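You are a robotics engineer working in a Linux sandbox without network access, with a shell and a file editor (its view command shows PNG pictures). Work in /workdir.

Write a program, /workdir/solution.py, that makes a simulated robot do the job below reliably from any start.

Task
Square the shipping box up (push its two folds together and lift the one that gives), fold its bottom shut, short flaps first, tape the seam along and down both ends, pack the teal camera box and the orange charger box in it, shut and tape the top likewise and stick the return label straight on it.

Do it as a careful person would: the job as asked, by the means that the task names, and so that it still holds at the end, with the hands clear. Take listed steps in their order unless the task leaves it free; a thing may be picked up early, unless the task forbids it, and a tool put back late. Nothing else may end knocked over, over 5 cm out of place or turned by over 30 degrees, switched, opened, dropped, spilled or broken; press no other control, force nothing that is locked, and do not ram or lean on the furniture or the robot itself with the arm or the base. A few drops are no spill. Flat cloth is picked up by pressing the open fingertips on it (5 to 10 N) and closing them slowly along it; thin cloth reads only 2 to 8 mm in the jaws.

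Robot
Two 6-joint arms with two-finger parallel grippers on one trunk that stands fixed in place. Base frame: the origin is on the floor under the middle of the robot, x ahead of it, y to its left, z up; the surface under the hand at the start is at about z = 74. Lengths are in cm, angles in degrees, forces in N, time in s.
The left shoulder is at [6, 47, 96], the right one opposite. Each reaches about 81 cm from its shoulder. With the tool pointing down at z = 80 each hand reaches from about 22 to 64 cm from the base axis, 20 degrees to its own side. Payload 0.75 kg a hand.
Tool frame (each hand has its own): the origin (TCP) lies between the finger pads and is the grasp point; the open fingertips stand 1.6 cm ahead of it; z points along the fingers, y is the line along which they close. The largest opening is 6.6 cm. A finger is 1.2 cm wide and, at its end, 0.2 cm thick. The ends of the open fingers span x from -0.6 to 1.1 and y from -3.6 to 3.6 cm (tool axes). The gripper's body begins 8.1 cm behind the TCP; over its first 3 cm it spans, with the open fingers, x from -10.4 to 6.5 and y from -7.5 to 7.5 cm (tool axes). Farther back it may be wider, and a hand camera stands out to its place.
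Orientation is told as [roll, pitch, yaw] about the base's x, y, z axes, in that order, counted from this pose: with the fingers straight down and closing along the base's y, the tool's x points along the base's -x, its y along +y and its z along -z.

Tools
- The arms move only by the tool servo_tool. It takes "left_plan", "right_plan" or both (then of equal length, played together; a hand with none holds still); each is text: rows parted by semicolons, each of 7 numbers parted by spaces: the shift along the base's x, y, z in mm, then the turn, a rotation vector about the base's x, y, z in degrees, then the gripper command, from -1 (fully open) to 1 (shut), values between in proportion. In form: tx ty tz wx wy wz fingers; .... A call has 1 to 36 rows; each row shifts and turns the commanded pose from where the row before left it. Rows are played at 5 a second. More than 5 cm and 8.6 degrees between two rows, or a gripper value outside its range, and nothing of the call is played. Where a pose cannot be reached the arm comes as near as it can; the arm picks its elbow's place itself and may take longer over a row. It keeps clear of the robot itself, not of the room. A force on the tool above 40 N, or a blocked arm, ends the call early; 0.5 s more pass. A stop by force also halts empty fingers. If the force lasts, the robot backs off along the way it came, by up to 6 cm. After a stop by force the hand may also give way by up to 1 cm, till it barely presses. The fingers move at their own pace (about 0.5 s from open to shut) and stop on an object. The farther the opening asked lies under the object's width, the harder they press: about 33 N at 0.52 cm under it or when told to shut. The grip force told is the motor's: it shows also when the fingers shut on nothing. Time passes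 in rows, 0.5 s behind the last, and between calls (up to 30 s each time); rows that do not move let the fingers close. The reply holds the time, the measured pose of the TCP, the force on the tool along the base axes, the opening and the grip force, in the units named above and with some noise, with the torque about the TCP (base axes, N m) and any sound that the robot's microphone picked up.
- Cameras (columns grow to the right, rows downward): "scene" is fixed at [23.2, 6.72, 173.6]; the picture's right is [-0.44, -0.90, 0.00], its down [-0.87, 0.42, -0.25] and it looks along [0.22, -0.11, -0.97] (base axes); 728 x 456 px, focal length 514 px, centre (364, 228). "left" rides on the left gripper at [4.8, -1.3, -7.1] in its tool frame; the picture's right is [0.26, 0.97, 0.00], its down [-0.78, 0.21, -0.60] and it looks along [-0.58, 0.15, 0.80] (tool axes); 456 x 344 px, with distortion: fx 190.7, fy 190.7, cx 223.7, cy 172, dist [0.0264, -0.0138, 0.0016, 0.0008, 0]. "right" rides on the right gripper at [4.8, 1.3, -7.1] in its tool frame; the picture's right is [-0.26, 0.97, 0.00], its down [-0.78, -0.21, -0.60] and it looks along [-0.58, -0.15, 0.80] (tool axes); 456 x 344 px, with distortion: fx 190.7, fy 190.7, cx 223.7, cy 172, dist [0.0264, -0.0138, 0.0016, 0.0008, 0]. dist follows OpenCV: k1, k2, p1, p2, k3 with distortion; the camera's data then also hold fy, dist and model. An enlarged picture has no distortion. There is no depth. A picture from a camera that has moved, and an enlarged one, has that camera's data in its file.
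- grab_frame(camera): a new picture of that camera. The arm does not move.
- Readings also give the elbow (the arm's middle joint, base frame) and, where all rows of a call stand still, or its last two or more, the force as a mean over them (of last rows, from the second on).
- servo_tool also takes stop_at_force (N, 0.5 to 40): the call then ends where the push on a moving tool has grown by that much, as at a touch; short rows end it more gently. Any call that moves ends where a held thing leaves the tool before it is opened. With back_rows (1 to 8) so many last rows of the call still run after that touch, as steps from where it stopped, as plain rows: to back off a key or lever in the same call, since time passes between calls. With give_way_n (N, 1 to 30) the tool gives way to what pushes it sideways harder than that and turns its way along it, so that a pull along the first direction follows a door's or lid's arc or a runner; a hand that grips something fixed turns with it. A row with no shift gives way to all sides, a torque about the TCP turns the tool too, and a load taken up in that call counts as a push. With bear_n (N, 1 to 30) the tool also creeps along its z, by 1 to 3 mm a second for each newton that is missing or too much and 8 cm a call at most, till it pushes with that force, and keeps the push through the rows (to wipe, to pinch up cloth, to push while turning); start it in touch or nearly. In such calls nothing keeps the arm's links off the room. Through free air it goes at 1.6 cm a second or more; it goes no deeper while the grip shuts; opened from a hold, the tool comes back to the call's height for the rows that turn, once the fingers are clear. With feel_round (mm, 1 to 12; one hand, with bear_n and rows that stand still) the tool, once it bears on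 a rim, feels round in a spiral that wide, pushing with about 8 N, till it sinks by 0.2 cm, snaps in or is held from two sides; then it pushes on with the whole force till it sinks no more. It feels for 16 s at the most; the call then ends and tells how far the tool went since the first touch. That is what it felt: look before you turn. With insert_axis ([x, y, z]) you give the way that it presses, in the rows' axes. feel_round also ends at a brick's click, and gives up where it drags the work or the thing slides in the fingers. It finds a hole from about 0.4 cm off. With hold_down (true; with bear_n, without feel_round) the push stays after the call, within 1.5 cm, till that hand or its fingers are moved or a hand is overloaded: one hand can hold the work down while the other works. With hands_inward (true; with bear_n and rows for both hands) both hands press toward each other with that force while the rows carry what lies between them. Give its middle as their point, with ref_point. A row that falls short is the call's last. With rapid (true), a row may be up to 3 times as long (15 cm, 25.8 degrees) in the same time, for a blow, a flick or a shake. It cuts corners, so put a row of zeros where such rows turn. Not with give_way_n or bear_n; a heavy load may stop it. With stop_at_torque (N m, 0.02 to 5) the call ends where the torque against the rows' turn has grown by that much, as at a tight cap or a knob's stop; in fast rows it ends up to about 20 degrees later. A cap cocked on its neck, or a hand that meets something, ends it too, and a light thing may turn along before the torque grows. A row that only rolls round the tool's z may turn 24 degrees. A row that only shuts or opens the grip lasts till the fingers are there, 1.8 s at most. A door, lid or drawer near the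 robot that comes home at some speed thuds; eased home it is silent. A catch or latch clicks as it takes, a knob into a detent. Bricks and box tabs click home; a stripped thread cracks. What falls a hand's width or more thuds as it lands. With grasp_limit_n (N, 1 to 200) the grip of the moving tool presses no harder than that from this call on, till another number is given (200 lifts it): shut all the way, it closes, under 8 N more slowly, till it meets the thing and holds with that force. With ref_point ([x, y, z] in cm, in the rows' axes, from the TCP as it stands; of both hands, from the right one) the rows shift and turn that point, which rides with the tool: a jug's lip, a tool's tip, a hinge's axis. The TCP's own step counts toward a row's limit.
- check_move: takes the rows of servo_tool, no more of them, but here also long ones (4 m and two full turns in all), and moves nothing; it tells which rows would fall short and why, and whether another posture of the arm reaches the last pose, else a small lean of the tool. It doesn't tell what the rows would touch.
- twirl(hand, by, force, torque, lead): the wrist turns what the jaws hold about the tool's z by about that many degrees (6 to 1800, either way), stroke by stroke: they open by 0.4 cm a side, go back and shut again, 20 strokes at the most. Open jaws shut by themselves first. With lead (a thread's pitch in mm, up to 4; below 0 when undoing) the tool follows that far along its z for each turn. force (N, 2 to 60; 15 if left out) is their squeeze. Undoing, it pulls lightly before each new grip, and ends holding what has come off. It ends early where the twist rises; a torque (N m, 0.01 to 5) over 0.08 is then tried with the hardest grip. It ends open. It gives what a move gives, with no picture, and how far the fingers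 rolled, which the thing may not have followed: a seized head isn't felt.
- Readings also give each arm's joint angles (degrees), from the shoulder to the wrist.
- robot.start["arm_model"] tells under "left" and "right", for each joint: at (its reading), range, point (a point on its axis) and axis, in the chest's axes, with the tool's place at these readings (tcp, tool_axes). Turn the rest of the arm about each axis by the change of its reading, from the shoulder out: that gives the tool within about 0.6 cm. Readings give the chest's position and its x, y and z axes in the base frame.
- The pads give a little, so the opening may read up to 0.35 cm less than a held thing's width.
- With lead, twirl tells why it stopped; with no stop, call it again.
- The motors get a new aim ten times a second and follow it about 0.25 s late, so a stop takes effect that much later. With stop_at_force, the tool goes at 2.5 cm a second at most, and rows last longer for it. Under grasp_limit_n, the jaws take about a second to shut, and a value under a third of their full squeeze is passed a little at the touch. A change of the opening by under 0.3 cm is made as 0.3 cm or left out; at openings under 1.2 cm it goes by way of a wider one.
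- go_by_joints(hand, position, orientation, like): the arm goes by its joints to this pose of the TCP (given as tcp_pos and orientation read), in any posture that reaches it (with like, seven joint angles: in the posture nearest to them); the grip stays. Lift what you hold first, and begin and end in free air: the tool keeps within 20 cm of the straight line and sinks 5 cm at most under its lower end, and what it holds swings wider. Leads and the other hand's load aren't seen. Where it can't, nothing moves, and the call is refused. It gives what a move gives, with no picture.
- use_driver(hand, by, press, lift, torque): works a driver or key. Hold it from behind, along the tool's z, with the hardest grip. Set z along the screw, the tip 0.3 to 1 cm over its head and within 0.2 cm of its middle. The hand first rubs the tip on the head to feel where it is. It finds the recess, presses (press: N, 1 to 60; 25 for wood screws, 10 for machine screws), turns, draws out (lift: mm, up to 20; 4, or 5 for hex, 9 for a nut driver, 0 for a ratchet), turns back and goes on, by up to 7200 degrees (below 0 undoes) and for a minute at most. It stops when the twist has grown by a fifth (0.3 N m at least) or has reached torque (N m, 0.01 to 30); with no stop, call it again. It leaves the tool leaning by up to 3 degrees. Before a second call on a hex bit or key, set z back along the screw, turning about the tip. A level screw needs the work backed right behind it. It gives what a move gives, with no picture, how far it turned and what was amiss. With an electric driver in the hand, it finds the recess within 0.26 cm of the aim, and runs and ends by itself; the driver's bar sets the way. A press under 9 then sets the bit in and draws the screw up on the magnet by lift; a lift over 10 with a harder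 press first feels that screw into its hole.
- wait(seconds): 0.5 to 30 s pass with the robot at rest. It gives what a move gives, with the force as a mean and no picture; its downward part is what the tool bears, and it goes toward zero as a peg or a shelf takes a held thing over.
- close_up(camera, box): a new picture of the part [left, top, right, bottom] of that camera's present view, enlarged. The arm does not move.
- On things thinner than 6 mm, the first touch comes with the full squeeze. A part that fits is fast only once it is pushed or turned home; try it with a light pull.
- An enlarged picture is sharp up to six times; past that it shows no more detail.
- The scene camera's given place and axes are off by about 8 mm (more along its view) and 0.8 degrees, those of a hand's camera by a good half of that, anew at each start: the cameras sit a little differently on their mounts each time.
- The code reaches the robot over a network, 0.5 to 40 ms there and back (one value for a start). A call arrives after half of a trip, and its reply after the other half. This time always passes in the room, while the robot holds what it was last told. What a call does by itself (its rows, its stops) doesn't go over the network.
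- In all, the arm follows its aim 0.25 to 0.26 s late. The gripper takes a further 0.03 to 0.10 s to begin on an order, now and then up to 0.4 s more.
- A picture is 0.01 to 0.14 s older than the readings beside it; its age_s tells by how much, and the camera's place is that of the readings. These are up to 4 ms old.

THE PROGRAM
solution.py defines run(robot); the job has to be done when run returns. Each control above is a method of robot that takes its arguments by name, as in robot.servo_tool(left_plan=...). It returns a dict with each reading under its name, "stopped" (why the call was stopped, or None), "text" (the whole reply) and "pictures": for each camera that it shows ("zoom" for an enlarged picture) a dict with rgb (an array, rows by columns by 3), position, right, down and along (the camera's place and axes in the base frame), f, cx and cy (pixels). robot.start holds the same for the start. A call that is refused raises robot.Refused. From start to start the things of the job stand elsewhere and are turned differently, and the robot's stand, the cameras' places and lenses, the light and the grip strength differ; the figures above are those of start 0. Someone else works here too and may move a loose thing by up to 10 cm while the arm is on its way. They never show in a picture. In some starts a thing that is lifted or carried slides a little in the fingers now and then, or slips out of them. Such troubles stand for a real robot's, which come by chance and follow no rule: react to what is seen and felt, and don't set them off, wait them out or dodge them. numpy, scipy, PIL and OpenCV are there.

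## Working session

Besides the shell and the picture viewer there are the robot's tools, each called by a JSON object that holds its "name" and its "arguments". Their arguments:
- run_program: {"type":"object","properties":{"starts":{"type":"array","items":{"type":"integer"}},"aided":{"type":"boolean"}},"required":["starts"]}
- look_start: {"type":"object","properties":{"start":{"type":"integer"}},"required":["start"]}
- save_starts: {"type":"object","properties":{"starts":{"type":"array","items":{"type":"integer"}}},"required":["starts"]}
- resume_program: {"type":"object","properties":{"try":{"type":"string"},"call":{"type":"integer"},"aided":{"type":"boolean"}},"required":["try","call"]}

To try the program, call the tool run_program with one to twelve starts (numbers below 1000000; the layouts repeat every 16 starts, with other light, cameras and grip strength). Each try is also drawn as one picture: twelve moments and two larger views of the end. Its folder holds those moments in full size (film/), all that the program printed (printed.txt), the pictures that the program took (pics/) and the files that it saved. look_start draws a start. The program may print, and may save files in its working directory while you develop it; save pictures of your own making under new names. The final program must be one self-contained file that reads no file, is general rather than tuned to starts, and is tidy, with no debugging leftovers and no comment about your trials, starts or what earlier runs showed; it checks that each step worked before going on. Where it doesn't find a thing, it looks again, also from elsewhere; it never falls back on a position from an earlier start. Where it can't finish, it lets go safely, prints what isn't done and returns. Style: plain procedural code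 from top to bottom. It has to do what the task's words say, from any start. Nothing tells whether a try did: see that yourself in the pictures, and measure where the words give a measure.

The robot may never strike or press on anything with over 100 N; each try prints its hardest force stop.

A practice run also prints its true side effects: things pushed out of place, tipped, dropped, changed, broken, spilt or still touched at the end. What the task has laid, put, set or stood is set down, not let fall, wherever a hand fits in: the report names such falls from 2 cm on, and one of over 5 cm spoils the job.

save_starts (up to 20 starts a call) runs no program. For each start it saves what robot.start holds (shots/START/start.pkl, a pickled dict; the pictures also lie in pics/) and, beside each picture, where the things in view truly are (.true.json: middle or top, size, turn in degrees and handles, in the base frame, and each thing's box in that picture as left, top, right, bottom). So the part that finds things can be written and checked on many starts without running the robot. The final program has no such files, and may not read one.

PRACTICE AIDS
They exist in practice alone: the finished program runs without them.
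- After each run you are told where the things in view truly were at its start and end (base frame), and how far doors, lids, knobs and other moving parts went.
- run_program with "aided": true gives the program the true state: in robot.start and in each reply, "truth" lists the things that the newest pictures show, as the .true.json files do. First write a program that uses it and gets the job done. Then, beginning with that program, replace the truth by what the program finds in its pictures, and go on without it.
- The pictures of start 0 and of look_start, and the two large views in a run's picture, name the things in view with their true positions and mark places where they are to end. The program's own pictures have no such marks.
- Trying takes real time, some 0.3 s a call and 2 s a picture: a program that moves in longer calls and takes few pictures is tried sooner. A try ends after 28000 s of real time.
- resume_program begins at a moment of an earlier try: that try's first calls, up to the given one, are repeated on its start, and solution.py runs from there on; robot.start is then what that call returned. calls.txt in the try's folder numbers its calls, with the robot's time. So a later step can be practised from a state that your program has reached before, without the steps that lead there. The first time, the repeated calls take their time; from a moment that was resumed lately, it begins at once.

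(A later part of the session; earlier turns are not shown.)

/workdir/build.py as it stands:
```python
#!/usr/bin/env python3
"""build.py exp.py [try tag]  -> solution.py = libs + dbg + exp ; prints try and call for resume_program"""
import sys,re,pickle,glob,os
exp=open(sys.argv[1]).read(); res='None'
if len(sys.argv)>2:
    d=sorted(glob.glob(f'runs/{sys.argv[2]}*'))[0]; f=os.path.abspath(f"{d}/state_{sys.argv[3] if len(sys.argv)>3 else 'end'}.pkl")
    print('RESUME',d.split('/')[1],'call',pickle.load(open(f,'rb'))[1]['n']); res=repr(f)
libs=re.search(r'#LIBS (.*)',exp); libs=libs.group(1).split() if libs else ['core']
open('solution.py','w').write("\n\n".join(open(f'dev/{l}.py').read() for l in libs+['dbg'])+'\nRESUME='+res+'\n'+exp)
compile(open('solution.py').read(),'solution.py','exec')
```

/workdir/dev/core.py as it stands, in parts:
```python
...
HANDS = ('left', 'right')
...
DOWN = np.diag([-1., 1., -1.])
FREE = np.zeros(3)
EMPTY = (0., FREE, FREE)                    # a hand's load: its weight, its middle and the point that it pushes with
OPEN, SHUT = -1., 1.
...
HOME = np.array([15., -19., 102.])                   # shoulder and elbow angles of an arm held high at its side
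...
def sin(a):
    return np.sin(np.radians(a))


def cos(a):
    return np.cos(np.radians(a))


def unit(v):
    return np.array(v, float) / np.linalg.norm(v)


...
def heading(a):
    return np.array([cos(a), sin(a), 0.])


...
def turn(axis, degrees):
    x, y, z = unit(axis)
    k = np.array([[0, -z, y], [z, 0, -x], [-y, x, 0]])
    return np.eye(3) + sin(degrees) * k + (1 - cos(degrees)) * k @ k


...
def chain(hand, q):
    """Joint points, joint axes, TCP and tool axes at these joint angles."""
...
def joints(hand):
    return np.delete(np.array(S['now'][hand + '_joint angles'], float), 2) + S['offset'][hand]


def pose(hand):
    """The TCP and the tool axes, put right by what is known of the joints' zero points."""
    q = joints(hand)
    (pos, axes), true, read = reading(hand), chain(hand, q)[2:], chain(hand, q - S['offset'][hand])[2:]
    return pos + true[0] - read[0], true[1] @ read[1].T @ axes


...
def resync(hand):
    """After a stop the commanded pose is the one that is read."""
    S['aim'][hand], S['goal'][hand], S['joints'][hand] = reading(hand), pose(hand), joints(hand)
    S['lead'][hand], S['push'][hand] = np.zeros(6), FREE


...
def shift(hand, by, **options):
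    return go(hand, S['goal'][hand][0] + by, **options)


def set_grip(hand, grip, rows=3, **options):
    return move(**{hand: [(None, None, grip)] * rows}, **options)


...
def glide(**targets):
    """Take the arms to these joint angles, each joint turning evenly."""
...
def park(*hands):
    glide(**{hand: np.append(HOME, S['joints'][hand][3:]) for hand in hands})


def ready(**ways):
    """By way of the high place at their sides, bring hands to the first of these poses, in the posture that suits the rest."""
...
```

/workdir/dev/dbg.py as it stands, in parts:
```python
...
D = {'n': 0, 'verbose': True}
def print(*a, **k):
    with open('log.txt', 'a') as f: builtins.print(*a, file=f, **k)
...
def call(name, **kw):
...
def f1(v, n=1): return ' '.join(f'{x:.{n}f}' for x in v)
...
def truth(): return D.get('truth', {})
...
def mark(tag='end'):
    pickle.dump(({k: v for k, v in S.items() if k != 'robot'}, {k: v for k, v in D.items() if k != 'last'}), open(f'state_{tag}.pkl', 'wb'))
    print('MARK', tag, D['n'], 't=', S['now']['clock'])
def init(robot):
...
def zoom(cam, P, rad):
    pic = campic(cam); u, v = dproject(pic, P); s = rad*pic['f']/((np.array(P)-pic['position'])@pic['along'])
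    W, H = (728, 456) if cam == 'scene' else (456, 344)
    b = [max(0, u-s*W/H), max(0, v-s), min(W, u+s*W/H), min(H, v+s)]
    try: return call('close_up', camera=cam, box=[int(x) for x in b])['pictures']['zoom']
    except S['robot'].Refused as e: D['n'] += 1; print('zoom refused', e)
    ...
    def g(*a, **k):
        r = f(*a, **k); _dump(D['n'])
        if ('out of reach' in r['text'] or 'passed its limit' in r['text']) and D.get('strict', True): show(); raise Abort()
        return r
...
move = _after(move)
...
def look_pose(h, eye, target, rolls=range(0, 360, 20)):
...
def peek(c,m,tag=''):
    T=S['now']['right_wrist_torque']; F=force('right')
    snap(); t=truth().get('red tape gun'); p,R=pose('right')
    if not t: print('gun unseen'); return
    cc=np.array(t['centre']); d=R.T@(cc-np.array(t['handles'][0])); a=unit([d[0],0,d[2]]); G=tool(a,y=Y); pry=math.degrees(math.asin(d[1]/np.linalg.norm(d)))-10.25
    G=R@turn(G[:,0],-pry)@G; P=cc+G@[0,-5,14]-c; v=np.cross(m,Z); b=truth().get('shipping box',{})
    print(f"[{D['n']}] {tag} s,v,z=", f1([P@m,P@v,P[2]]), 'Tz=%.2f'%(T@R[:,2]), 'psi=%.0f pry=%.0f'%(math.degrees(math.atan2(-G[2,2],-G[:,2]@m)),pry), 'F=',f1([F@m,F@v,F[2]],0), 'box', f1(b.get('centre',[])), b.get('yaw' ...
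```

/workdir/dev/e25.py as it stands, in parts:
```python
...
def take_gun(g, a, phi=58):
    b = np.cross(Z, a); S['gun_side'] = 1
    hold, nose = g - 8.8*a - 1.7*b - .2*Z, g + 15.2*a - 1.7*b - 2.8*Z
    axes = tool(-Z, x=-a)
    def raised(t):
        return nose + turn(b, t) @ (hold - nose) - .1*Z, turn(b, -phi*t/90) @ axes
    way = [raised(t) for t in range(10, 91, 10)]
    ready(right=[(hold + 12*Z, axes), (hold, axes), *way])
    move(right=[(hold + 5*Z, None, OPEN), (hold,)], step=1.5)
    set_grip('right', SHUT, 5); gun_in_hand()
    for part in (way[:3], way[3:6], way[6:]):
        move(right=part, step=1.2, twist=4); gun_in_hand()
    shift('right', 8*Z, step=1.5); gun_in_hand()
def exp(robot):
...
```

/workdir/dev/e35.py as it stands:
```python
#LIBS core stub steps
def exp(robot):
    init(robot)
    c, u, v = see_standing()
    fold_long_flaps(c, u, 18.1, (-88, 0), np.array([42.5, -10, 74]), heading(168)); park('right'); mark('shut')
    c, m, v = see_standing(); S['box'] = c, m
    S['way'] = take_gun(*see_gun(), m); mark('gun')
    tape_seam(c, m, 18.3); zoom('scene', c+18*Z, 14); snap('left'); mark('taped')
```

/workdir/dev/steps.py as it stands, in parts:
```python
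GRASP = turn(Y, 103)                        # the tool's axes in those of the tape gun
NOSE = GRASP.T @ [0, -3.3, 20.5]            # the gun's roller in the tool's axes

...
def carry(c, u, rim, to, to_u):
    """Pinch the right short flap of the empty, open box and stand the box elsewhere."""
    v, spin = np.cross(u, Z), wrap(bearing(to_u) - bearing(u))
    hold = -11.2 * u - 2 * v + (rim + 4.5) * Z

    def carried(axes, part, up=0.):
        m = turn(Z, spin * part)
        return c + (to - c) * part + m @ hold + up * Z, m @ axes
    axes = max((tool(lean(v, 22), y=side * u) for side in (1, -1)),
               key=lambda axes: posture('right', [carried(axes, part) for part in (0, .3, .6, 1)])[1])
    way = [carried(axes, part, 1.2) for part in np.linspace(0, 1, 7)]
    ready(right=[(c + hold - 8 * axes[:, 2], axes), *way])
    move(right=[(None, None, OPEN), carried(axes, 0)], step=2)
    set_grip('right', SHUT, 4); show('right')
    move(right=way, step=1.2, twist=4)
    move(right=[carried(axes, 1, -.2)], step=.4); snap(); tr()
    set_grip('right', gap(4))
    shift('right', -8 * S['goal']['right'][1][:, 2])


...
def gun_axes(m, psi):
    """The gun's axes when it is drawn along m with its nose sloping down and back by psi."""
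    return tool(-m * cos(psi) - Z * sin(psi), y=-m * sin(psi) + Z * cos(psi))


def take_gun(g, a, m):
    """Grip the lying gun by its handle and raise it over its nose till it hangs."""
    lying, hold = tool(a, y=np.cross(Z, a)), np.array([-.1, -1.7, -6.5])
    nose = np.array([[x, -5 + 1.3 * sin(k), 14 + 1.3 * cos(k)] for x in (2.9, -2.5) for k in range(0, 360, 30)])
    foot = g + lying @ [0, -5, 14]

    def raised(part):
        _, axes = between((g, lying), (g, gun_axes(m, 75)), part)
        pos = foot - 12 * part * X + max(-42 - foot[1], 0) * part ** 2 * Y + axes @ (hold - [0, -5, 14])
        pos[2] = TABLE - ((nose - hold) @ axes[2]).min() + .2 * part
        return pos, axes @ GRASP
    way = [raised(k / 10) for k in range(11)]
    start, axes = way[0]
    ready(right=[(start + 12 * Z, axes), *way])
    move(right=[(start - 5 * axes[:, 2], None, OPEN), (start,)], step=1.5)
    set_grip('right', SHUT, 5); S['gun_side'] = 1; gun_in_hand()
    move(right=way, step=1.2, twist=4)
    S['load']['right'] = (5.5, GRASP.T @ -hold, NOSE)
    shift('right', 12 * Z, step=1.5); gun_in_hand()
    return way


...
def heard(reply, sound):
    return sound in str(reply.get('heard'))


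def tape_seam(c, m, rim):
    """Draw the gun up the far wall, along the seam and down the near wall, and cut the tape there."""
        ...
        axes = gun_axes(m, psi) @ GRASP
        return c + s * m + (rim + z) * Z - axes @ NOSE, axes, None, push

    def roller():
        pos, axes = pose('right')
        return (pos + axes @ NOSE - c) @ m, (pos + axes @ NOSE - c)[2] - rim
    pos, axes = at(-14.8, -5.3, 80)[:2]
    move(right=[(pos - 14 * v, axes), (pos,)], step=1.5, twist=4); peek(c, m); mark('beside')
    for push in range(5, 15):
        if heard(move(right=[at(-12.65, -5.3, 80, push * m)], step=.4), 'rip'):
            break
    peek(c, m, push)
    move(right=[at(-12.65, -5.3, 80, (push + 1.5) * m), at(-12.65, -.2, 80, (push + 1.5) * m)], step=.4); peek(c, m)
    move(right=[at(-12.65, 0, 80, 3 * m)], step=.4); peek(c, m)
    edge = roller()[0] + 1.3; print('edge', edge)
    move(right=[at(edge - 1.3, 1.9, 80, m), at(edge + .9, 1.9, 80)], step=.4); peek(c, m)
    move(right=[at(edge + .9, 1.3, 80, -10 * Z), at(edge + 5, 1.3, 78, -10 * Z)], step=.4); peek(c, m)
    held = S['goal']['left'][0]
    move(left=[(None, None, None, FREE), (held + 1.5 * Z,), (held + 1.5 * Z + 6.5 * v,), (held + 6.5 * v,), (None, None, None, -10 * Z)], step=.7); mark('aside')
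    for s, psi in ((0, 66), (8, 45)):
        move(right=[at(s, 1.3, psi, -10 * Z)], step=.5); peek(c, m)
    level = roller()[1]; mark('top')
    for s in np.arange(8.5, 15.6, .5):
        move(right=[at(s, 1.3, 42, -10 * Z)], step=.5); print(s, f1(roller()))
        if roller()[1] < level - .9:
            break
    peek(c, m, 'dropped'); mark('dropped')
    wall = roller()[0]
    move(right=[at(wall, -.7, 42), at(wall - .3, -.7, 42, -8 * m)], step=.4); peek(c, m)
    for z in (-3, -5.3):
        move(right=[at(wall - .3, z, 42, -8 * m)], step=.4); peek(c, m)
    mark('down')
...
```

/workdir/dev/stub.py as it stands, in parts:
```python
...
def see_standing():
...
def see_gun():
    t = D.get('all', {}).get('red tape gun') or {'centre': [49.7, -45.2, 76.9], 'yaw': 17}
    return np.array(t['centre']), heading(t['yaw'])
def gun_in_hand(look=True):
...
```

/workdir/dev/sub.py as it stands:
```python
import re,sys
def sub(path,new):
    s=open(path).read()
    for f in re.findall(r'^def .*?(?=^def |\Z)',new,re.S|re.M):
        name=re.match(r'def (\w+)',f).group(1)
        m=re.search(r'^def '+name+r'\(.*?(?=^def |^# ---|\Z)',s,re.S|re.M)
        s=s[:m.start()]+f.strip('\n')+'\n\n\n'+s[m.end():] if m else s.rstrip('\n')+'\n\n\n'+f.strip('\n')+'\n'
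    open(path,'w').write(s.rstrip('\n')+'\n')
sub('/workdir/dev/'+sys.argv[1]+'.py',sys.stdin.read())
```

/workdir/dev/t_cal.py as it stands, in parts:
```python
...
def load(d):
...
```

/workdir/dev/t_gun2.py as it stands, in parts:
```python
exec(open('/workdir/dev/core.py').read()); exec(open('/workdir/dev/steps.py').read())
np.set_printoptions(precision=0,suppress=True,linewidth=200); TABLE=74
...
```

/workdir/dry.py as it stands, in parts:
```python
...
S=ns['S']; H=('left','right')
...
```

{"name": "resume_program", "arguments": {"try": "052_start3", "call": 138, "aided": true}}

```text
start 3: the program ran to its end; ended at 274 s after 17 calls; force stops 0; side effects: parcel back bottom is still touched; picture: runs/065_start3/film.png
truly, at the start (base frame, cm): shipping box middle [41.5, 0.0, 74.2], turned -70.0 degrees; teal camera box middle [47.2, 26.9, 76.1], turned -158.0 degrees; shipping box inside top [37.3, -1.5, 82.3], turned -70.0 degrees; orange charger box middle [33.0, 24.6, 75.7], turned 14.0 degrees; return label middle [61.4, 30.5, 81.5], turned -112.0 degrees; shipping box left bottom flap middle [32.3, -0.1, 74.8], turned to 0.0 degrees (shut 90.0, open 0.0); shipping box front bottom flap middle [32.9, -3.1, 74.2], turned to 0.0 degrees (shut 90.0, open 0.0); shipping box left wall middle [40.5, 2.8, 74.8], turned to 2.0 degrees (shut 90.0, open 0.0); shipping box back bottom flap middle [38.3, -18.2, 75.1], turned to 0.0 degrees (shut 90.0, open 0.0); shipping box back wall middle [46.9, -15.1, 75.1], turned to 178.0 degrees (shut 90.0, open 0.0); shipping box left top flap middle [48.7, 5.8, 74.8], turned to 0.0 degrees (shut 90.0, open 0.0); shipping box front top flap middle [50.1, 3.0, 74.2], turned to 0.0 degrees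 (shut 90.0, open 0.0); shipping box back top flap middle [55.5, -12.0, 75.1], turned to 0.0 degrees (shut 90.0, open 0.0); label feeder middle [63.8, 29.5, 77.7], turned -112.0 degrees
truly, at the end (base frame, cm): shipping box middle [40.8, -17.8, 87.1], turned -12.0 degrees; teal camera box middle [47.1, 27.0, 76.1], turned -159.0 degrees; shipping box inside top [42.4, -9.8, 91.6], turned -12.0 degrees; orange charger box middle [33.0, 24.6, 75.7], turned 14.0 degrees; return label middle [61.4, 30.5, 81.5], turned -112.0 degrees; shipping box back bottom flap middle [45.3, 2.1, 92.3], turned to -88.7 degrees (shut 90.0, open 0.0); shipping box back wall middle [44.5, -1.9, 87.1], turned to 91.8 degrees (shut 90.0, open 0.0); shipping box left bottom flap middle [35.6, -8.5, 91.5], turned to 95.1 degrees (shut 90.0, open 0.0); shipping box back top flap middle [44.5, -1.9, 78.0], turned to 0.6 degrees (shut 90.0, open 0.0); shipping box right bottom flap middle [49.6, -11.1, 91.7], turned to 91.7 degrees (shut 90.0, open 0.0); shipping box left wall middle [31.7, -7.6, 87.1], turned to 88.2 degrees (shut 90.0, open 0.0); shipping box right wall middle [53.6, -12.1, 87.1], turned to 88.2 degrees (shut 90.0, open 0.0); shipping box front bottom flap middle [41.0, -16.9, 96.2], turned to 13.4 degrees (shut 90.0, open 0.0); shipping box left top flap middle [31.7, -7.6, 78.4], turned to 0.0 degrees (shut 90.0, open 0.0); shipping box front top flap middle [40.8, -17.7, 78.0], turned to 1.1 degrees (shut 90.0, open 0.0); label feeder middle [63.8, 29.5, 77.7], turned -112.0 degrees
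truly, parts that move: shipping box left bottom flap turns from 90 (shut) to 0 (open) degrees: 0 at the start, 0 to 95.2 on the way, 95.1 at the end; shipping box front bottom flap turns from 90 (shut) to 0 (open) degrees: 0 at the start, 0 to 33.7 on the way, 13.4 at the end; shipping box left wall turns from 90 (shut) to 0 (open) degrees: 2 at the start, 2 to 88.3 on the way, 88.2 at the end; shipping box back bottom flap turns from 90 (shut) to 0 (open) degrees: 0 at the start, -89.6 to 0 on the way, -88.7 at the end; shipping box back wall turns from 90 (shut) to 0 (open) degrees: 178 at the start, 91.7 to 178 on the way, 91.8 at the end; shipping box left top flap turns from 90 (shut) to 0 (open) degrees: 0 at the start, 0 to 0 on the way, 0 at the end; shipping box front top flap turns from 90 (shut) to 0 (open) degrees: 0 at the start, 0 to 1.1 on the way, 1.1 at the end; shipping box back top flap turns from 90 (shut) to 0 (open) degrees: 0 at the start, -1.1 to 1.5 on the way, 0.6 at the end
```

```bash
cd /workdir && ./l 065 170 | grep -v '^\[[0-9]*\] [LR] p=' | sed -n '/MARK left/,$p'; ./m 065 2 1.0 'p*_[zl]*'
```

```text
ls: cannot access '/workdir/runs/065_start3/p*_[zl]*.png': No such file or directory
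Traceback (most recent call last):
  File "/workdir/mont.py", line 11, in <module>
    M=Image.new('RGB',(max(sum(i.width for i in r) for r in rows),h*len(rows)))
                       ~~~^^^^^^^^^^^^^^^^^^^^^^^^^^^^^^^^^^^^^^^
ValueError: max() iterable argument is empty
```

View /workdir/pics/m.png

```text
The path /workdir/pics/m.png does not exist. Please provide a valid path.
```

```bash
cd /workdir && ./l 065 250 | tail -9; tail -4 runs/065*/data.jsonl | python3 -c "
import json,sys
for l in sys.stdin:
    d=json.loads(l); r=d['r']; print(d['n'], r['right_joint angles'], r['text'][:0])"
```

```text
[149] T c=40.5 -17.7 87.1 yaw=-12 tilt=90 bK=-88 bL=95 bR=92 tF=1 tK=-1 wK=92 wL=88 wR=88
[150] L p=43.5 3.9 92.6 e=0.1 0.1 0.3 eR=-0 -0 -0 F=2 -0 4 w=0.24
[150] R p=39.5 -14.5 96.7 e=-0.0 -0.2 0.3 eR=1 -1 -1 F=-7 -13 -1 w=0.26
[151] T c=40.7 -17.8 87.4 yaw=-12 tilt=91 bF=34 bK=-87 bL=95 bR=92 tF=1 tK=-1 wK=92 wL=88 wR=88
[152] T c=40.8 -17.8 87.1 yaw=-12 tilt=90 bF=13 bK=-88 bL=95 bR=92 tF=1 tK=1 wK=92 wL=88 wR=88
[155] >> right hand out of reach, approached as far as the arm can: row 6 (row 6: the arm can't take that pose from this posture; short by 0.4 cm and 1.0 degrees)
[155] L p=43.5 3.8 92.5 e=0.1 -0.0 0.2 eR=-1 0 0 F=-0 -0 4 w=0.25
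[155] R p=49.8 -35.4 131.6 e=0.0 0.0 0.0 eR=0 0 0 F=-2 -0 -1 w=4.53
ABORT
152 [60.5, 23.5, 0.0, 69.2, -27.5, 97.1, 66.1] 
153 [13.6, -20.0, 0.0, 103.1, -27.3, 97.2, 65.9] 
154 [13.5, -20.3, 0.0, 103.2, -27.3, 34.2, 65.6] 
155 [13.8, -20.3, 0.0, 103.4, -24.6, 1.8, 60.4] 
```

```bash
cd /workdir && python3 dev/sub.py core <<'E'
def swing(hand, q):
    """At the high place, turn the wrist to these angles; a flip is made by the joints, with the wrist nearly straight."""
    twist, bend, roll = S['joints'][hand][3:]
    if bend * q[4] < 0 or abs(twist - q[3]) > 100:
        zero = S['offset'][hand]
        glide(**{hand: np.append(HOME, (twist, zero[4] + math.copysign(15, bend), roll))})
        for bent in (12, 6, 20):
            like = np.append(HOME, (q[3], zero[4] + math.copysign(bent, q[4]), q[5])) - zero
            pos, axes = chain(hand, like)[2:]
            try:
                call('go_by_joints', hand=hand, position=pos.tolist(), like=np.insert(like, 2, 0).tolist(),
                     orientation=Rotation.from_matrix(axes @ DOWN).as_euler('xyz', degrees=True).tolist())
                break
            except S['robot'].Refused as e:
                print('refused', bent, hand, f1((twist, bend, roll)), f1(q[3:]), str(e)[:100]); D['n'] += 1
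        resync(hand)
    glide(**{hand: np.append(HOME, q[3:])})
E
cat > dev/e36.py <<'E'
#LIBS core stub steps
def exp(robot):
    init(robot); D['strict']=False
    rng=np.random.default_rng(START); park(*HANDS)
    for k in range(16):
        for h in HANDS:
            q=np.append(HOME,(rng.uniform(-165,165), rng.choice([-1,1])*rng.uniform(20,95), rng.uniform(-165,165)))
            t=S['now']['clock']; swing(h,q); e=np.abs(joints(h)-q).max()
            if e>4: print(h, f1(q[3:],0), f1(joints(h)[3:],0))
    print('t',S['now']['clock'])
E
python3 build.py dev/e36.py && python3 dry.py 3 | tail -5
```

```text
t 199.19999999999834

dry t= 199
```

{"name": "run_program", "arguments": {"starts": [3], "aided": true}}

```text
start 3: the program ran to its end; ended at 240 s after 83 calls; force stops 0; side effects: none; picture: runs/066_start3/film.png
truly, at the start (base frame, cm): shipping box middle [41.5, 0.0, 74.2], turned -70.0 degrees; teal camera box middle [47.2, 26.9, 76.1], turned -158.0 degrees; shipping box inside top [37.3, -1.5, 82.3], turned -70.0 degrees; orange charger box middle [33.0, 24.6, 75.7], turned 14.0 degrees; return label middle [61.4, 30.5, 81.5], turned -112.0 degrees; shipping box left bottom flap middle [32.3, -0.1, 74.8], turned to 0.0 degrees (shut 90.0, open 0.0); shipping box front bottom flap middle [32.9, -3.1, 74.2], turned to 0.0 degrees (shut 90.0, open 0.0); shipping box left wall middle [40.5, 2.8, 74.8], turned to 2.0 degrees (shut 90.0, open 0.0); shipping box back bottom flap middle [38.3, -18.2, 75.1], turned to 0.0 degrees (shut 90.0, open 0.0); shipping box back wall middle [46.9, -15.1, 75.1], turned to 178.0 degrees (shut 90.0, open 0.0); shipping box left top flap middle [48.7, 5.8, 74.8], turned to 0.0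 degrees (shut 90.0, open 0.0); shipping box front top flap middle [50.1, 3.0, 74.2], turned to 0.0 degrees (shut 90.0, open 0.0); shipping box back top flap middle [55.5, -12.0, 75.1], turned to 0.0 degrees (shut 90.0, open 0.0); label feeder middle [63.8, 29.5, 77.7], turned -112.0 degrees
truly, at the end (base frame, cm): shipping box middle [41.5, 0.0, 74.2], turned -70.0 degrees; teal camera box middle [47.2, 26.9, 76.1], turned -158.0 degrees; shipping box inside top [37.3, -1.5, 82.3], turned -70.0 degrees; orange charger box middle [33.0, 24.6, 75.7], turned 14.0 degrees; return label middle [61.4, 30.5, 81.5], turned -112.0 degrees
truly, parts that move: shipping box left bottom flap turns from 90 (shut) to 0 (open) degrees: 0 at the start, 0 to 0 on the way, 0 at the end; shipping box front bottom flap turns from 90 (shut) to 0 (open) degrees: 0 at the start, 0 to 0 on the way, 0 at the end; shipping box left wall turns from 90 (shut) to 0 (open) degrees: 2 at the start, 2 to 2 on the way, 2 at the end; shipping box back bottom flap turns from 90 (shut) to 0 (open) degrees: 0 at the start, 0 to 0 on the way, 0 at the end; shipping box back wall turns from 90 (shut) to 0 (open) degrees: 178 at the start, 178 to 178 on the way, 178 at the end; shipping box left top flap turns from 90 (shut) to 0 (open) degrees: 0 at the start, 0 to 0 on the way, 0 at the end; shipping box front top flap turns from 90 (shut) to 0 (open) degrees: 0 at the start, 0 to 0 on the way, 0 at the end; shipping box back top flap turns from 90 (shut) to 0 (open) degrees: 0 at the start, 0 to 0 on the way, 0 at the end
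```

```bash
cd /workdir && ./l 066 220 | tail -40
```

```text
== 066_start3
t 240.3
```

```bash
cd /workdir && python3 build.py dev/e35.py 052 short && python3 dry.py 3 | grep -e '!!' -e File -e Error
```

```text
RESUME 052_start3 call 138
```

{"name": "resume_program", "arguments": {"try": "052_start3", "call": 138, "aided": true}}

```text
start 3: the program ran to its end; ended at 410 s after 104 calls; force stops 0; side effects: parcel back bottom is still touched; tape gun is still touched; picture: runs/067_start3/film.png
truly, at the start (base frame, cm): shipping box middle [41.5, 0.0, 74.2], turned -70.0 degrees; teal camera box middle [47.2, 26.9, 76.1], turned -158.0 degrees; shipping box inside top [37.3, -1.5, 82.3], turned -70.0 degrees; orange charger box middle [33.0, 24.6, 75.7], turned 14.0 degrees; return label middle [61.4, 30.5, 81.5], turned -112.0 degrees; shipping box left bottom flap middle [32.3, -0.1, 74.8], turned to 0.0 degrees (shut 90.0, open 0.0); shipping box front bottom flap middle [32.9, -3.1, 74.2], turned to 0.0 degrees (shut 90.0, open 0.0); shipping box left wall middle [40.5, 2.8, 74.8], turned to 2.0 degrees (shut 90.0, open 0.0); shipping box back bottom flap middle [38.3, -18.2, 75.1], turned to 0.0 degrees (shut 90.0, open 0.0); shipping box back wall middle [46.9, -15.1, 75.1], turned to 178.0 degrees (shut 90.0, open 0.0); shipping box left top flap middle [48.7, 5.8, 74.8], turned to 0.0 degrees (shut 90.0, open 0.0); shipping box front top flap middle [50.1, 3.0, 74.2], turned to 0.0 degrees (shut 90.0, open 0.0); shipping box back top flap middle [55.5, -12.0, 75.1], turned to 0.0 degrees (shut 90.0, open 0.0); label feeder middle [63.8, 29.5, 77.7], turned -112.0 degrees
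truly, at the end (base frame, cm): shipping box middle [41.8, -17.7, 87.1], turned -11.0 degrees; teal camera box middle [47.1, 27.0, 76.1], turned -159.0 degrees; shipping box inside top [43.4, -9.6, 91.6], turned -11.0 degrees; orange charger box middle [33.0, 24.6, 75.7], turned 14.0 degrees; return label middle [61.4, 30.5, 81.5], turned -112.0 degrees; shipping box left bottom flap middle [36.2, -8.1, 91.4], turned to 95.0 degrees (shut 90.0, open 0.0); shipping box back bottom flap middle [43.7, -5.5, 92.2], turned to 90.5 degrees (shut 90.0, open 0.0); shipping box back wall middle [44.5, -1.5, 87.1], turned to 88.4 degrees (shut 90.0, open 0.0); shipping box left wall middle [32.2, -7.4, 87.1], turned to 91.6 degrees (shut 90.0, open 0.0); red tape gun middle [24.8, -6.3, 111.1], turned -5.0 degrees; shipping box front bottom flap middle [42.6, -13.7, 92.2], turned to 90.3 degrees (shut 90.0, open 0.0); shipping box right bottom flap middle [50.1, -11.1, 91.7], turned to 92.0 degrees (shut 90.0, open 0.0); shipping box left top flap middle [32.2, -7.4, 78.4], turned to 0.0 degrees (shut 90.0, open 0.0); shipping box right wall middle [54.1, -11.7, 87.1], turned to 91.6 degrees (shut 90.0, open 0.0); shipping box leaflet middle [77.7, -13.2, 87.3], turned -90.0 degrees; label feeder middle [63.8, 29.5, 77.7], turned -112.0 degrees
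truly, parts that move: shipping box left bottom flap turns from 90 (shut) to 0 (open) degrees: 0 at the start, 0 to 95.2 on the way, 95 at the end; shipping box front bottom flap turns from 90 (shut) to 0 (open) degrees: 0 at the start, 0 to 90.6 on the way, 90.3 at the end; shipping box left wall turns from 90 (shut) to 0 (open) degrees: 2 at the start, 2 to 91.8 on the way, 91.6 at the end; shipping box back bottom flap turns from 90 (shut) to 0 (open) degrees: 0 at the start, -89.1 to 90.5 on the way, 90.5 at the end; shipping box back wall turns from 90 (shut) to 0 (open) degrees: 178 at the start, 88.2 to 178 on the way, 88.4 at the end; shipping box left top flap turns from 90 (shut) to 0 (open) degrees: 0 at the start, 0 to 0 on the way, 0 at the end; shipping box front top flap turns from 90 (shut) to 0 (open) degrees: 0 at the start, -0.2 to 8.9 on the way, 2.9 at the end; shipping box back top flap turns from 90 (shut) to 0 (open) degrees: 0 at the start, -0.7 to 5.1 on the way, 5.1 at the end
```

```bash
cd /workdir && ./l 067 170 | grep -v '^\[[0-9]*\] [LR] p=' | sed -n '/MARK left/,$p'; ./m 067 2 1.0 'p*_[zl]*'
```

```text
MARK left 175 t= 314.3
[177] T c=41.7 -18.5 87.1 yaw=-11 tilt=90 bF=90 bK=88 bL=95 bR=96 tF=9 wK=88 wL=92 wR=92
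MARK shut 179 t= 322.5
[180] T c=41.7 -18.5 87.1 yaw=-11 tilt=90 bF=91 bK=88 bL=95 bR=98 tF=9 wK=88 wL=92 wR=92
[187] gun phi=-103 pry=-1 h=2.4 0.4 0.8 roller=64.5 -46.0 76.9 w=2.18 F=4 -1 6
[191] gun phi=-103 pry=-0 h=2.3 -0.3 2.2 roller=52.3 -40.9 87.2 w=2.17 F=2 -1 -12
MARK gun 191 t= 348.1
[193]  s,v,z= -14.1 1.5 13.9 Tz=0.05 psi=80 pry=-0 F= 13 -7 -3 box 41.7 -18.5 87.1 -11.0 90.6 87.7
MARK beside 193 t= 352.9
[204] 14 s,v,z= -12.5 1.6 12.3 Tz=-0.98 psi=77 pry=12 F= -17 5 -8 box 41.6 -18.5 87.1 -11.0 90.6 87.7
[206]  s,v,z= -12.5 2.2 17.2 Tz=-0.91 psi=76 pry=13 F= -9 2 -12 box 41.6 -18.5 87.1 -11.0 90.6 87.7
[208]  s,v,z= -12.6 1.6 17.5 Tz=-0.13 psi=79 pry=3 F= -6 2 -10 box 41.6 -18.5 87.1 -11.0 90.6 87.7
edge -10.611260572827812
[210]  s,v,z= -10.8 1.4 19.9 Tz=-0.14 psi=77 pry=1 F= -15 6 -5 box 41.6 -18.5 87.1 -11.0 90.6 87.8
[211] >> heard: rip, rip, rip
[212]  s,v,z= -6.9 1.2 19.7 Tz=-0.46 psi=74 pry=1 F= -9 3 7 box 41.7 -18.4 87.1 -11.0 90.6 90.5
MARK aside 213 t= 377.9
[214] >> heard: rip, rip, rip
[215]  s,v,z= -1.8 1.0 19.6 Tz=-0.68 psi=61 pry=3 F= -8 5 5 box 41.7 -18.1 87.1 -11.0 90.5 90.5
[216] >> heard: rip, rip, rip, rip
[217]  s,v,z= 6.2 0.8 19.6 Tz=-0.65 psi=41 pry=6 F= -6 6 -1 box 41.8 -17.9 87.1 -11.0 90.5 90.5
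MARK top 217 t= 389.3
8.5 8.8 0.5
[219] >> heard: rip
9.0 9.2 0.5
9.5 9.8 0.5
10.0 10.3 0.5
10.5 10.7 0.5
[223] >> heard: rip
11.0 11.3 0.5
11.5 11.7 0.5
12.0 12.3 0.5
12.5 12.9 0.5
13.0 15.0 -0.9
[228] dropped s,v,z= 15.9 0.2 15.7 Tz=0.23 psi=53 pry=-3 F= -4 3 -4 box 41.8 -17.8 87.1 -11.0 90.4 90.5
MARK dropped 228 t= 397.5
[229] >> heard: rip
[230]  s,v,z= 12.7 0.9 17.7 Tz=0.48 psi=41 pry=-3 F= 3 -6 -1 box 41.8 -17.8 87.1 -11.0 90.4 90.5
[232]  s,v,z= 12.7 1.1 15.6 Tz=0.49 psi=41 pry=-3 F= -0 1 2 box 41.8 -17.8 87.1 -11.0 90.4 90.5
[234]  s,v,z= 12.7 1.1 13.4 Tz=0.52 psi=41 pry=-3 F= 0 2 3 box 41.8 -17.8 87.1 -11.0 90.4 90.5
MARK down 234 t= 403.7
[236]  s,v,z= 12.8 1.0 12.9 Tz=0.57 psi=46 pry=-4 F= 2 1 -15 box 41.8 -17.8 87.1 -11.0 90.3 90.5
[237] >> heard: snap
[238]  s,v,z= 12.7 1.0 13.1 Tz=0.52 psi=50 pry=-3 F= 2 3 -14 box 41.8 -17.7 87.1 -11.0 90.3 90.5
[240]  s,v,z= 17.4 1.2 22.3 Tz=0.24 psi=65 pry=-3 F= -1 4 -12 box 41.8 -17.7 87.1 -11.0 90.3 90.5
MARK taped 242 t= 410.1
```

View /workdir/pics/m.png

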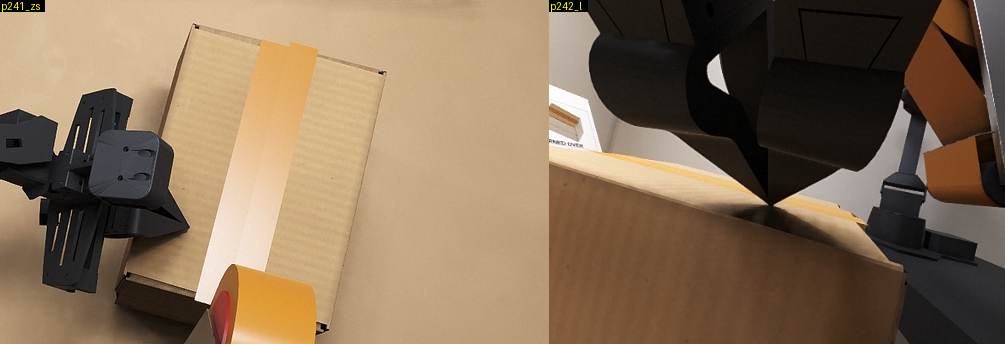

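```bash
cd /workdir && cat > dev/e37.py <<'E'
#LIBS core stub steps
def exp(robot):
    init(robot)
    c, m = S['box']; rim=18.3
    def at(s, z, psi, push=FREE):
        axes = gun_axes(m, psi) @ GRASP
        return c + s * m + (rim + z) * Z - axes @ NOSE, axes, None, push
    for psi in (80,83,86,90):
        move(right=[at(-13.5, -5.3, psi)], step=.5, twist=2)
        for F in (5,8):
            r=move(right=[at(-12.65, -5.3, psi, F*m),at(-12.65, -4, psi, F*m),at(-12.65, -5.3, psi, F*m)], step=.4); peek(c,m,(psi,F)); print('   w',S['now']['right_width'])
            if heard(r,'rip'): return
E
python3 build.py dev/e37.py 067 beside
```

```text
RESUME 067_start3 call 193
```

{"name": "resume_program", "arguments": {"try": "067_start3", "call": 193, "aided": true}}

```text
start 3: the program ran to its end; ended at 359 s after 5 calls; force stops 0; side effects: parcel back bottom is still touched; parcel front bottom is still touched; tape gun is still touched; picture: runs/068_start3/film.png
truly, at the start (base frame, cm): shipping box middle [41.5, 0.0, 74.2], turned -70.0 degrees; teal camera box middle [47.2, 26.9, 76.1], turned -158.0 degrees; shipping box inside top [37.3, -1.5, 82.3], turned -70.0 degrees; orange charger box middle [33.0, 24.6, 75.7], turned 14.0 degrees; return label middle [61.4, 30.5, 81.5], turned -112.0 degrees; shipping box left bottom flap middle [32.3, -0.1, 74.8], turned to 0.0 degrees (shut 90.0, open 0.0); shipping box front bottom flap middle [32.9, -3.1, 74.2], turned to 0.0 degrees (shut 90.0, open 0.0); shipping box left wall middle [40.5, 2.8, 74.8], turned to 2.0 degrees (shut 90.0, open 0.0); shipping box back bottom flap middle [38.3, -18.2, 75.1], turned to 0.0 degrees (shut 90.0, open 0.0); shipping box back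 wall middle [46.9, -15.1, 75.1], turned to 178.0 degrees (shut 90.0, open 0.0); shipping box left top flap middle [48.7, 5.8, 74.8], turned to 0.0 degrees (shut 90.0, open 0.0); shipping box front top flap middle [50.1, 3.0, 74.2], turned to 0.0 degrees (shut 90.0, open 0.0); shipping box back top flap middle [55.5, -12.0, 75.1], turned to 0.0 degrees (shut 90.0, open 0.0); label feeder middle [63.8, 29.5, 77.7], turned -112.0 degrees
truly, at the end (base frame, cm): shipping box middle [41.7, -18.5, 87.1], turned -11.0 degrees; teal camera box middle [47.1, 27.0, 76.1], turned -159.0 degrees; shipping box inside top [43.2, -10.5, 91.6], turned -11.0 degrees; orange charger box middle [33.0, 24.6, 75.7], turned 14.0 degrees; return label middle [61.4, 30.5, 81.5], turned -112.0 degrees; shipping box left bottom flap middle [36.0, -9.0, 91.4], turned to 95.0 degrees (shut 90.0, open 0.0); shipping box back bottom flap middle [43.6, -6.4, 92.4], turned to 87.7 degrees (shut 90.0, open 0.0); shipping box front bottom flap middle [42.4, -14.6, 92.1], turned to 90.6 degrees (shut 90.0, open 0.0); shipping box left wall middle [32.0, -8.3, 87.1], turned to 91.7 degrees (shut 90.0, open 0.0); red tape gun middle [57.6, -12.0, 102.2], turned -5.0 degrees; shipping box back wall middle [44.4, -2.4, 87.1], turned to 88.3 degrees (shut 90.0, open 0.0); shipping box right bottom flap middle [50.0, -12.0, 91.2], turned to 98.2 degrees (shut 90.0, open 0.0); shipping box left top flap middle [32.1, -8.2, 78.4], turned to 0.0 degrees (shut 90.0, open 0.0); shipping box front top flap middle [41.8, -17.9, 78.0], turned to 8.9 degrees (shut 90.0, open 0.0); shipping box back top flap middle [44.4, -2.3, 78.0], turned to -0.2 degrees (shut 90.0, open 0.0); shipping box leaflet middle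 [77.7, -13.2, 87.3], turned -90.0 degrees
truly, parts that move: shipping box left bottom flap turns from 90 (shut) to 0 (open) degrees: 0 at the start, 0 to 95.2 on the way, 95 at the end; shipping box front bottom flap turns from 90 (shut) to 0 (open) degrees: 0 at the start, 0 to 90.6 on the way, 90.6 at the end; shipping box left wall turns from 90 (shut) to 0 (open) degrees: 2 at the start, 2 to 91.8 on the way, 91.7 at the end; shipping box back bottom flap turns from 90 (shut) to 0 (open) degrees: 0 at the start, -89.1 to 90.5 on the way, 87.7 at the end; shipping box back wall turns from 90 (shut) to 0 (open) degrees: 178 at the start, 88.2 to 178 on the way, 88.3 at the end; shipping box left top flap turns from 90 (shut) to 0 (open) degrees: 0 at the start, 0 to 0 on the way, 0 at the end; shipping box front top flap turns from 90 (shut) to 0 (open) degrees: 0 at the start, -0.2 to 8.9 on the way, 8.9 at the end; shipping box back top flap turns from 90 (shut) to 0 (open) degrees: 0 at the start, -0.7 to 1.5 on the way, -0.2 at the end
```

```bash
cd /workdir && ./l 068 170
```

```text
== 068_start3
[196] (80, 5) s,v,z= -12.5 1.2 13.5 Tz=-0.60 psi=79 pry=2 F= -4 1 -1 box 41.7 -18.5 87.1 -11.0 90.6 87.7
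   w 2.18
[197] >> heard: rip
[198] (80, 8) s,v,z= -12.6 1.4 13.5 Tz=-0.62 psi=78 pry=6 F= -5 0 0 box 41.7 -18.5 87.1 -11.0 90.6 87.7
   w 2.25
```

```bash
cd /workdir && cat > dev/e37.py <<'E'
#LIBS core stub steps
def exp(robot):
    init(robot)
    c, m = S['box']; rim=18.3
    def at(s, z, psi, push=FREE):
        axes = gun_axes(m, psi) @ GRASP
        return c + s * m + (rim + z) * Z - axes @ NOSE, axes, None, push
    move(right=[at(-13.5, -5.3, 72)], step=.5, twist=2)
    for psi,F in ((72,8),(75,8),(77,15),(80,15),(83,15),(86,15),(90,15),(86,10),(83,8)):
        r=move(right=[at(-12.65, -4, psi, F*m),at(-12.65, -2.5, psi, F*m),at(-12.65, -4, psi, F*m)], step=.4); peek(c,m,(psi,F)); print('   w',S['now']['right_width'], truth()['red tape gun']['yaw'])
        if heard(r,'rip'): return
E
python3 build.py dev/e37.py 067 beside
```

```text
RESUME 067_start3 call 193
```

{"name": "resume_program", "arguments": {"try": "067_start3", "call": 193, "aided": true}}

```text
start 3: the program ran to its end; ended at 358 s after 3 calls; force stops 0; side effects: parcel back bottom is still touched; parcel front bottom is still touched; tape gun is still touched; picture: runs/069_start3/film.png
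truly, at the start (base frame, cm): shipping box middle [41.5, 0.0, 74.2], turned -70.0 degrees; teal camera box middle [47.2, 26.9, 76.1], turned -158.0 degrees; shipping box inside top [37.3, -1.5, 82.3], turned -70.0 degrees; orange charger box middle [33.0, 24.6, 75.7], turned 14.0 degrees; return label middle [61.4, 30.5, 81.5], turned -112.0 degrees; shipping box left bottom flap middle [32.3, -0.1, 74.8], turned to 0.0 degrees (shut 90.0, open 0.0); shipping box front bottom flap middle [32.9, -3.1, 74.2], turned to 0.0 degrees (shut 90.0, open 0.0); shipping box left wall middle [40.5, 2.8, 74.8], turned to 2.0 degrees (shut 90.0, open 0.0); shipping box back bottom flap middle [38.3, -18.2, 75.1], turned to 0.0 degrees (shut 90.0, open 0.0); shipping box back wall middle [46.9, -15.1, 75.1], turned to 178.0 degrees (shut 90.0, open 0.0); shipping box left top flap middle [48.7, 5.8, 74.8], turned to 0.0 degrees (shut 90.0, open 0.0); shipping box front top flap middle [50.1, 3.0, 74.2], turned to 0.0 degrees (shut 90.0, open 0.0); shipping box back top flap middle [55.5, -12.0, 75.1], turned to 0.0 degrees (shut 90.0, open 0.0); label feeder middle [63.8, 29.5, 77.7], turned -112.0 degrees
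truly, at the end (base frame, cm): shipping box middle [41.7, -18.5, 87.1], turned -11.0 degrees; teal camera box middle [47.1, 27.0, 76.1], turned -159.0 degrees; shipping box inside top [43.2, -10.5, 91.6], turned -11.0 degrees; orange charger box middle [33.0, 24.6, 75.7], turned 14.0 degrees; return label middle [61.4, 30.5, 81.5], turned -112.0 degrees; shipping box left bottom flap middle [36.0, -9.0, 91.4], turned to 95.0 degrees (shut 90.0, open 0.0); shipping box back bottom flap middle [43.5, -6.4, 92.4], turned to 87.7 degrees (shut 90.0, open 0.0); shipping box front bottom flap middle [42.4, -14.6, 92.1], turned to 90.6 degrees (shut 90.0, open 0.0); shipping box left wall middle [32.0, -8.3, 87.1], turned to 91.7 degrees (shut 90.0, open 0.0); red tape gun middle [55.6, -11.8, 104.0], turned -9.0 degrees; shipping box back wall middle [44.3, -2.4, 87.1], turned to 88.3 degrees (shut 90.0, open 0.0); shipping box right bottom flap middle [50.0, -12.0, 91.2], turned to 98.2 degrees (shut 90.0, open 0.0); shipping box left top flap middle [32.0, -8.2, 78.4], turned to 0.0 degrees (shut 90.0, open 0.0); shipping box back top flap middle [44.4, -2.3, 78.0], turned to -0.3 degrees (shut 90.0, open 0.0); shipping box leaflet middle [77.7, -13.2, 87.3], turned -90.0 degrees
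truly, parts that move: shipping box left bottom flap turns from 90 (shut) to 0 (open) degrees: 0 at the start, 0 to 95 on the way, 95 at the end; shipping box front bottom flap turns from 90 (shut) to 0 (open) degrees: 0 at the start, 0 to 90.6 on the way, 90.6 at the end; shipping box left wall turns from 90 (shut) to 0 (open) degrees: 2 at the start, 2 to 91.7 on the way, 91.7 at the end; shipping box back bottom flap turns from 90 (shut) to 0 (open) degrees: 0 at the start, 0 to 87.7 on the way, 87.7 at the end; shipping box back wall turns from 90 (shut) to 0 (open) degrees: 178 at the start, 88.3 to 178 on the way, 88.3 at the end; shipping box left top flap turns from 90 (shut) to 0 (open) degrees: 0 at the start, 0 to 0 on the way, 0 at the end; shipping box front top flap turns from 90 (shut) to 0 (open) degrees: 0 at the start, 0 to 0 on the way, 0 at the end; shipping box back top flap turns from 90 (shut) to 0 (open) degrees: 0 at the start, -0.3 to 0 on the way, -0.3 at the end
```

```bash
cd /workdir && ./l 069 100
```

```text
== 069_start3
[195] >> heard: rip
[196] (72, 8) s,v,z= -12.6 1.1 15.1 Tz=-0.57 psi=70 pry=5 F= -4 -0 1 box 41.7 -18.5 87.1 -11.0 90.6 
   w 2.25 -9.0
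```

```bash
cd /workdir && cat > dev/t_tilt.py <<'E'
exec(open('/workdir/dev/core.py').read()); import json,glob,sys
S['shoulder']={'right':np.array([6.02,-47,96.]),'left':np.array([6.02,47,96.])}; S['offset']={'right':np.array([1.5,.9,-.9,-5.4,.7,.9])}
for run,phi,ns in (('059',65,(213,216)),('060',65,(218,222,228,230,232)),('061',65,(218,226,231)),('062',65,(218,234)),('067',103,(204,206,212,215,217,232,238)),('068',103,(196,198)),('069',103,(196,))):
    for n in ns:
        j=json.load(open(glob.glob(f'/workdir/runs/{run}*/p{n}_s.json')[0])); S['now']=j['now']; T={t['name']:t for t in j['truth']}
        t=T['red tape gun']; p,R=pose('right'); d=np.array(t['centre'])-t['handles'][0]; dl=R.T@d
        # gun axes: pry about tool z, pivot about tool y
        def G(x): return turn(Z,x[0])@turn(Y,x[1]).T
        ref=np.array([0,sin(10.25),cos(10.25)])
        x=optimize.least_squares(lambda x:G(x)@ref-unit(dl),[0,phi]).x; g=R@G(x)
        m=-heading(T['shipping box']['yaw']); wall=T.get('shipping box left wall',{}).get('now',90)
        print(run,n,'pry %.1f phi %.1f  yaw err %.1f  side tilt %.1f wall %.1f w %.2f'%(x[0],x[1],math.degrees(g[:,0]@m),math.degrees(g[2,0]),wall,j['now']['right_width']))
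E
python3 dev/t_tilt.py
```

```text
059 213 pry -2.4 phi 65.1  yaw err 1.0  side tilt 0.9 wall 90.4 w 2.18
059 216 pry -4.6 phi 65.6  yaw err 1.5  side tilt 0.3 wall 90.4 w 2.22
060 218 pry -4.6 phi 65.7  yaw err 1.7  side tilt 0.2 wall 90.4 w 2.22
060 222 pry -8.7 phi 65.4  yaw err 3.1  side tilt -2.9 wall 90.4 w 2.32
060 228 pry -9.0 phi 67.3  yaw err 13.4  side tilt -2.6 wall 90.4 w 2.35
060 230 pry -8.7 phi 66.9  yaw err 13.7  side tilt -2.1 wall 90.4 w 2.34
060 232 pry -8.4 phi 67.0  yaw err 13.2  side tilt -1.9 wall 90.4 w 2.32
061 218 pry -4.8 phi 65.6  yaw err 1.6  side tilt 0.2 wall 90.4 w 2.22
061 226 pry -1.6 phi 65.2  yaw err 0.5  side tilt 1.1 wall 90.3 w 2.17
061 231 pry -1.4 phi 65.1  yaw err 0.9  side tilt 1.1 wall 90.3 w 2.17
062 218 pry -4.8 phi 65.5  yaw err 1.7  side tilt 0.2 wall 90.4 w 2.22
062 234 pry -9.5 phi 71.0  yaw err 2.4  side tilt -5.9 wall 90.4 w 2.36
067 204 pry -11.8 phi 102.7  yaw err 0.9  side tilt 0.5 wall 91.7 w 2.44
067 206 pry -13.8 phi 101.9  yaw err 1.3  side tilt 1.0 wall 91.7 w 2.50
067 212 pry -1.2 phi 101.9  yaw err -1.1  side tilt 1.8 wall 91.6 w 2.17
067 215 pry -3.1 phi 101.7  yaw err -0.8  side tilt 1.7 wall 91.6 w 2.21
067 217 pry -6.3 phi 101.1  yaw err 0.4  side tilt 1.4 wall 91.6 w 2.28
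067 232 pry 3.3 phi 100.6  yaw err 0.1  side tilt 2.8 wall 91.6 w 2.22
067 238 pry 3.2 phi 101.3  yaw err -0.1  side tilt 2.0 wall 91.6 w 2.23
068 196 pry -1.8 phi 102.4  yaw err 0.2  side tilt 0.9 wall 91.7 w 2.18
068 198 pry -5.9 phi 102.5  yaw err 0.4  side tilt 1.1 wall 91.7 w 2.25
069 196 pry -5.6 phi 103.2  yaw err 0.1  side tilt 0.7 wall 91.7 w 2.25
```

```bash
cd /workdir && python3 - <<'E'
s=open('/workdir/dev/steps.py').read()
s=s.replace("np.array([-.1, -1.7, -6.5])\n    nose","HOLD\n    nose")
s=s.replace("NOSE = GRASP.T @ [0, -3.3, 20.5] ","HOLD = np.array([.8, -1.7, -6.5])           # the TCP in the gun's axes\nNOSE = GRASP.T @ ([0, -5, 14] - HOLD) ")
s=s.replace("""    move(right=way, step=1.2, twist=4)
    S['load']""","""    for part in (way[:3], way[3:6], way[6:]):
        move(right=part, step=1.2, twist=4); gun_in_hand()
    S['load']""")
old=s[s.index("    for push in range(5, 15):"):s.index("    move(right=[at(-12.65, 0, 80, 3 * m)]")]
s=s.replace(old,"""    for push in (7, 8.5, 10, 11.5, 13):
        if heard(move(right=[at(-12.65, -5.6, 80, push * m), at(-12.65, -4.4, 80, push * m)], step=.4), 'rip'):
            break
        move(right=[at(-12.65, -5.6, 80, 2 * m)], step=.4)
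    peek(c, m, push)
    move(right=[at(-12.65, -4.4, 80, (push + 1.2) * m), at(-12.65, .2, 80, (push + 1.2) * m)], step=.4); peek(c, m)
""").replace("at(-12.65, 0, 80, 3 * m)","at(-12.65, .2, 80, 3 * m)").replace("; print(s, f1(roller()))","")
open('/workdir/dev/steps.py','w').write(s)
E
python3 dev/sub.py steps <<'E'
def return_gun(way):
    """Lay the gun down the way that it was raised."""
    pos, axes = way[-1]
    move(right=[(S['goal']['right'][0] - 16 * Y,), (pos + 8 * Z, axes), (pos + 1.5 * Z,)], step=2, twist=5)
    S['load']['right'] = EMPTY
    move(right=way[::-1], step=1.2, twist=4); gun_in_hand()
    set_grip('right', OPEN)
    shift('right', 12 * Z)
E
cat > dev/e35.py <<'E'
#LIBS core stub steps
def exp(robot):
    init(robot)
    c, m, v = see_standing(); S['box'] = c, m
    S['way'] = take_gun(*see_gun(), m); mark('gun')
    tape_seam(c, m, 18.3); mark('taped')
    return_gun(S['way'])
    move(left=[(None,None,None,FREE),(S['goal']['left'][0]+4*Z+4*v,)]); park(*HANDS); print(see_standing()); mark('done')
    for e,eye in ((-1,c-22*m-8*v+22*Z),(1,c+24*m-8*v+20*Z)):
        w=[look_pose('right',eye,c+e*11.3*m+14*Z)]; ready(right=w); set_grip('right',OPEN); zoom('right',c+e*11.3*m+14*Z,7)
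E
python3 build.py dev/e35.py 067 shut && python3 dry.py 3 | grep -e '!!' -e File -e Error
```

```text
RESUME 067_start3 call 179
```

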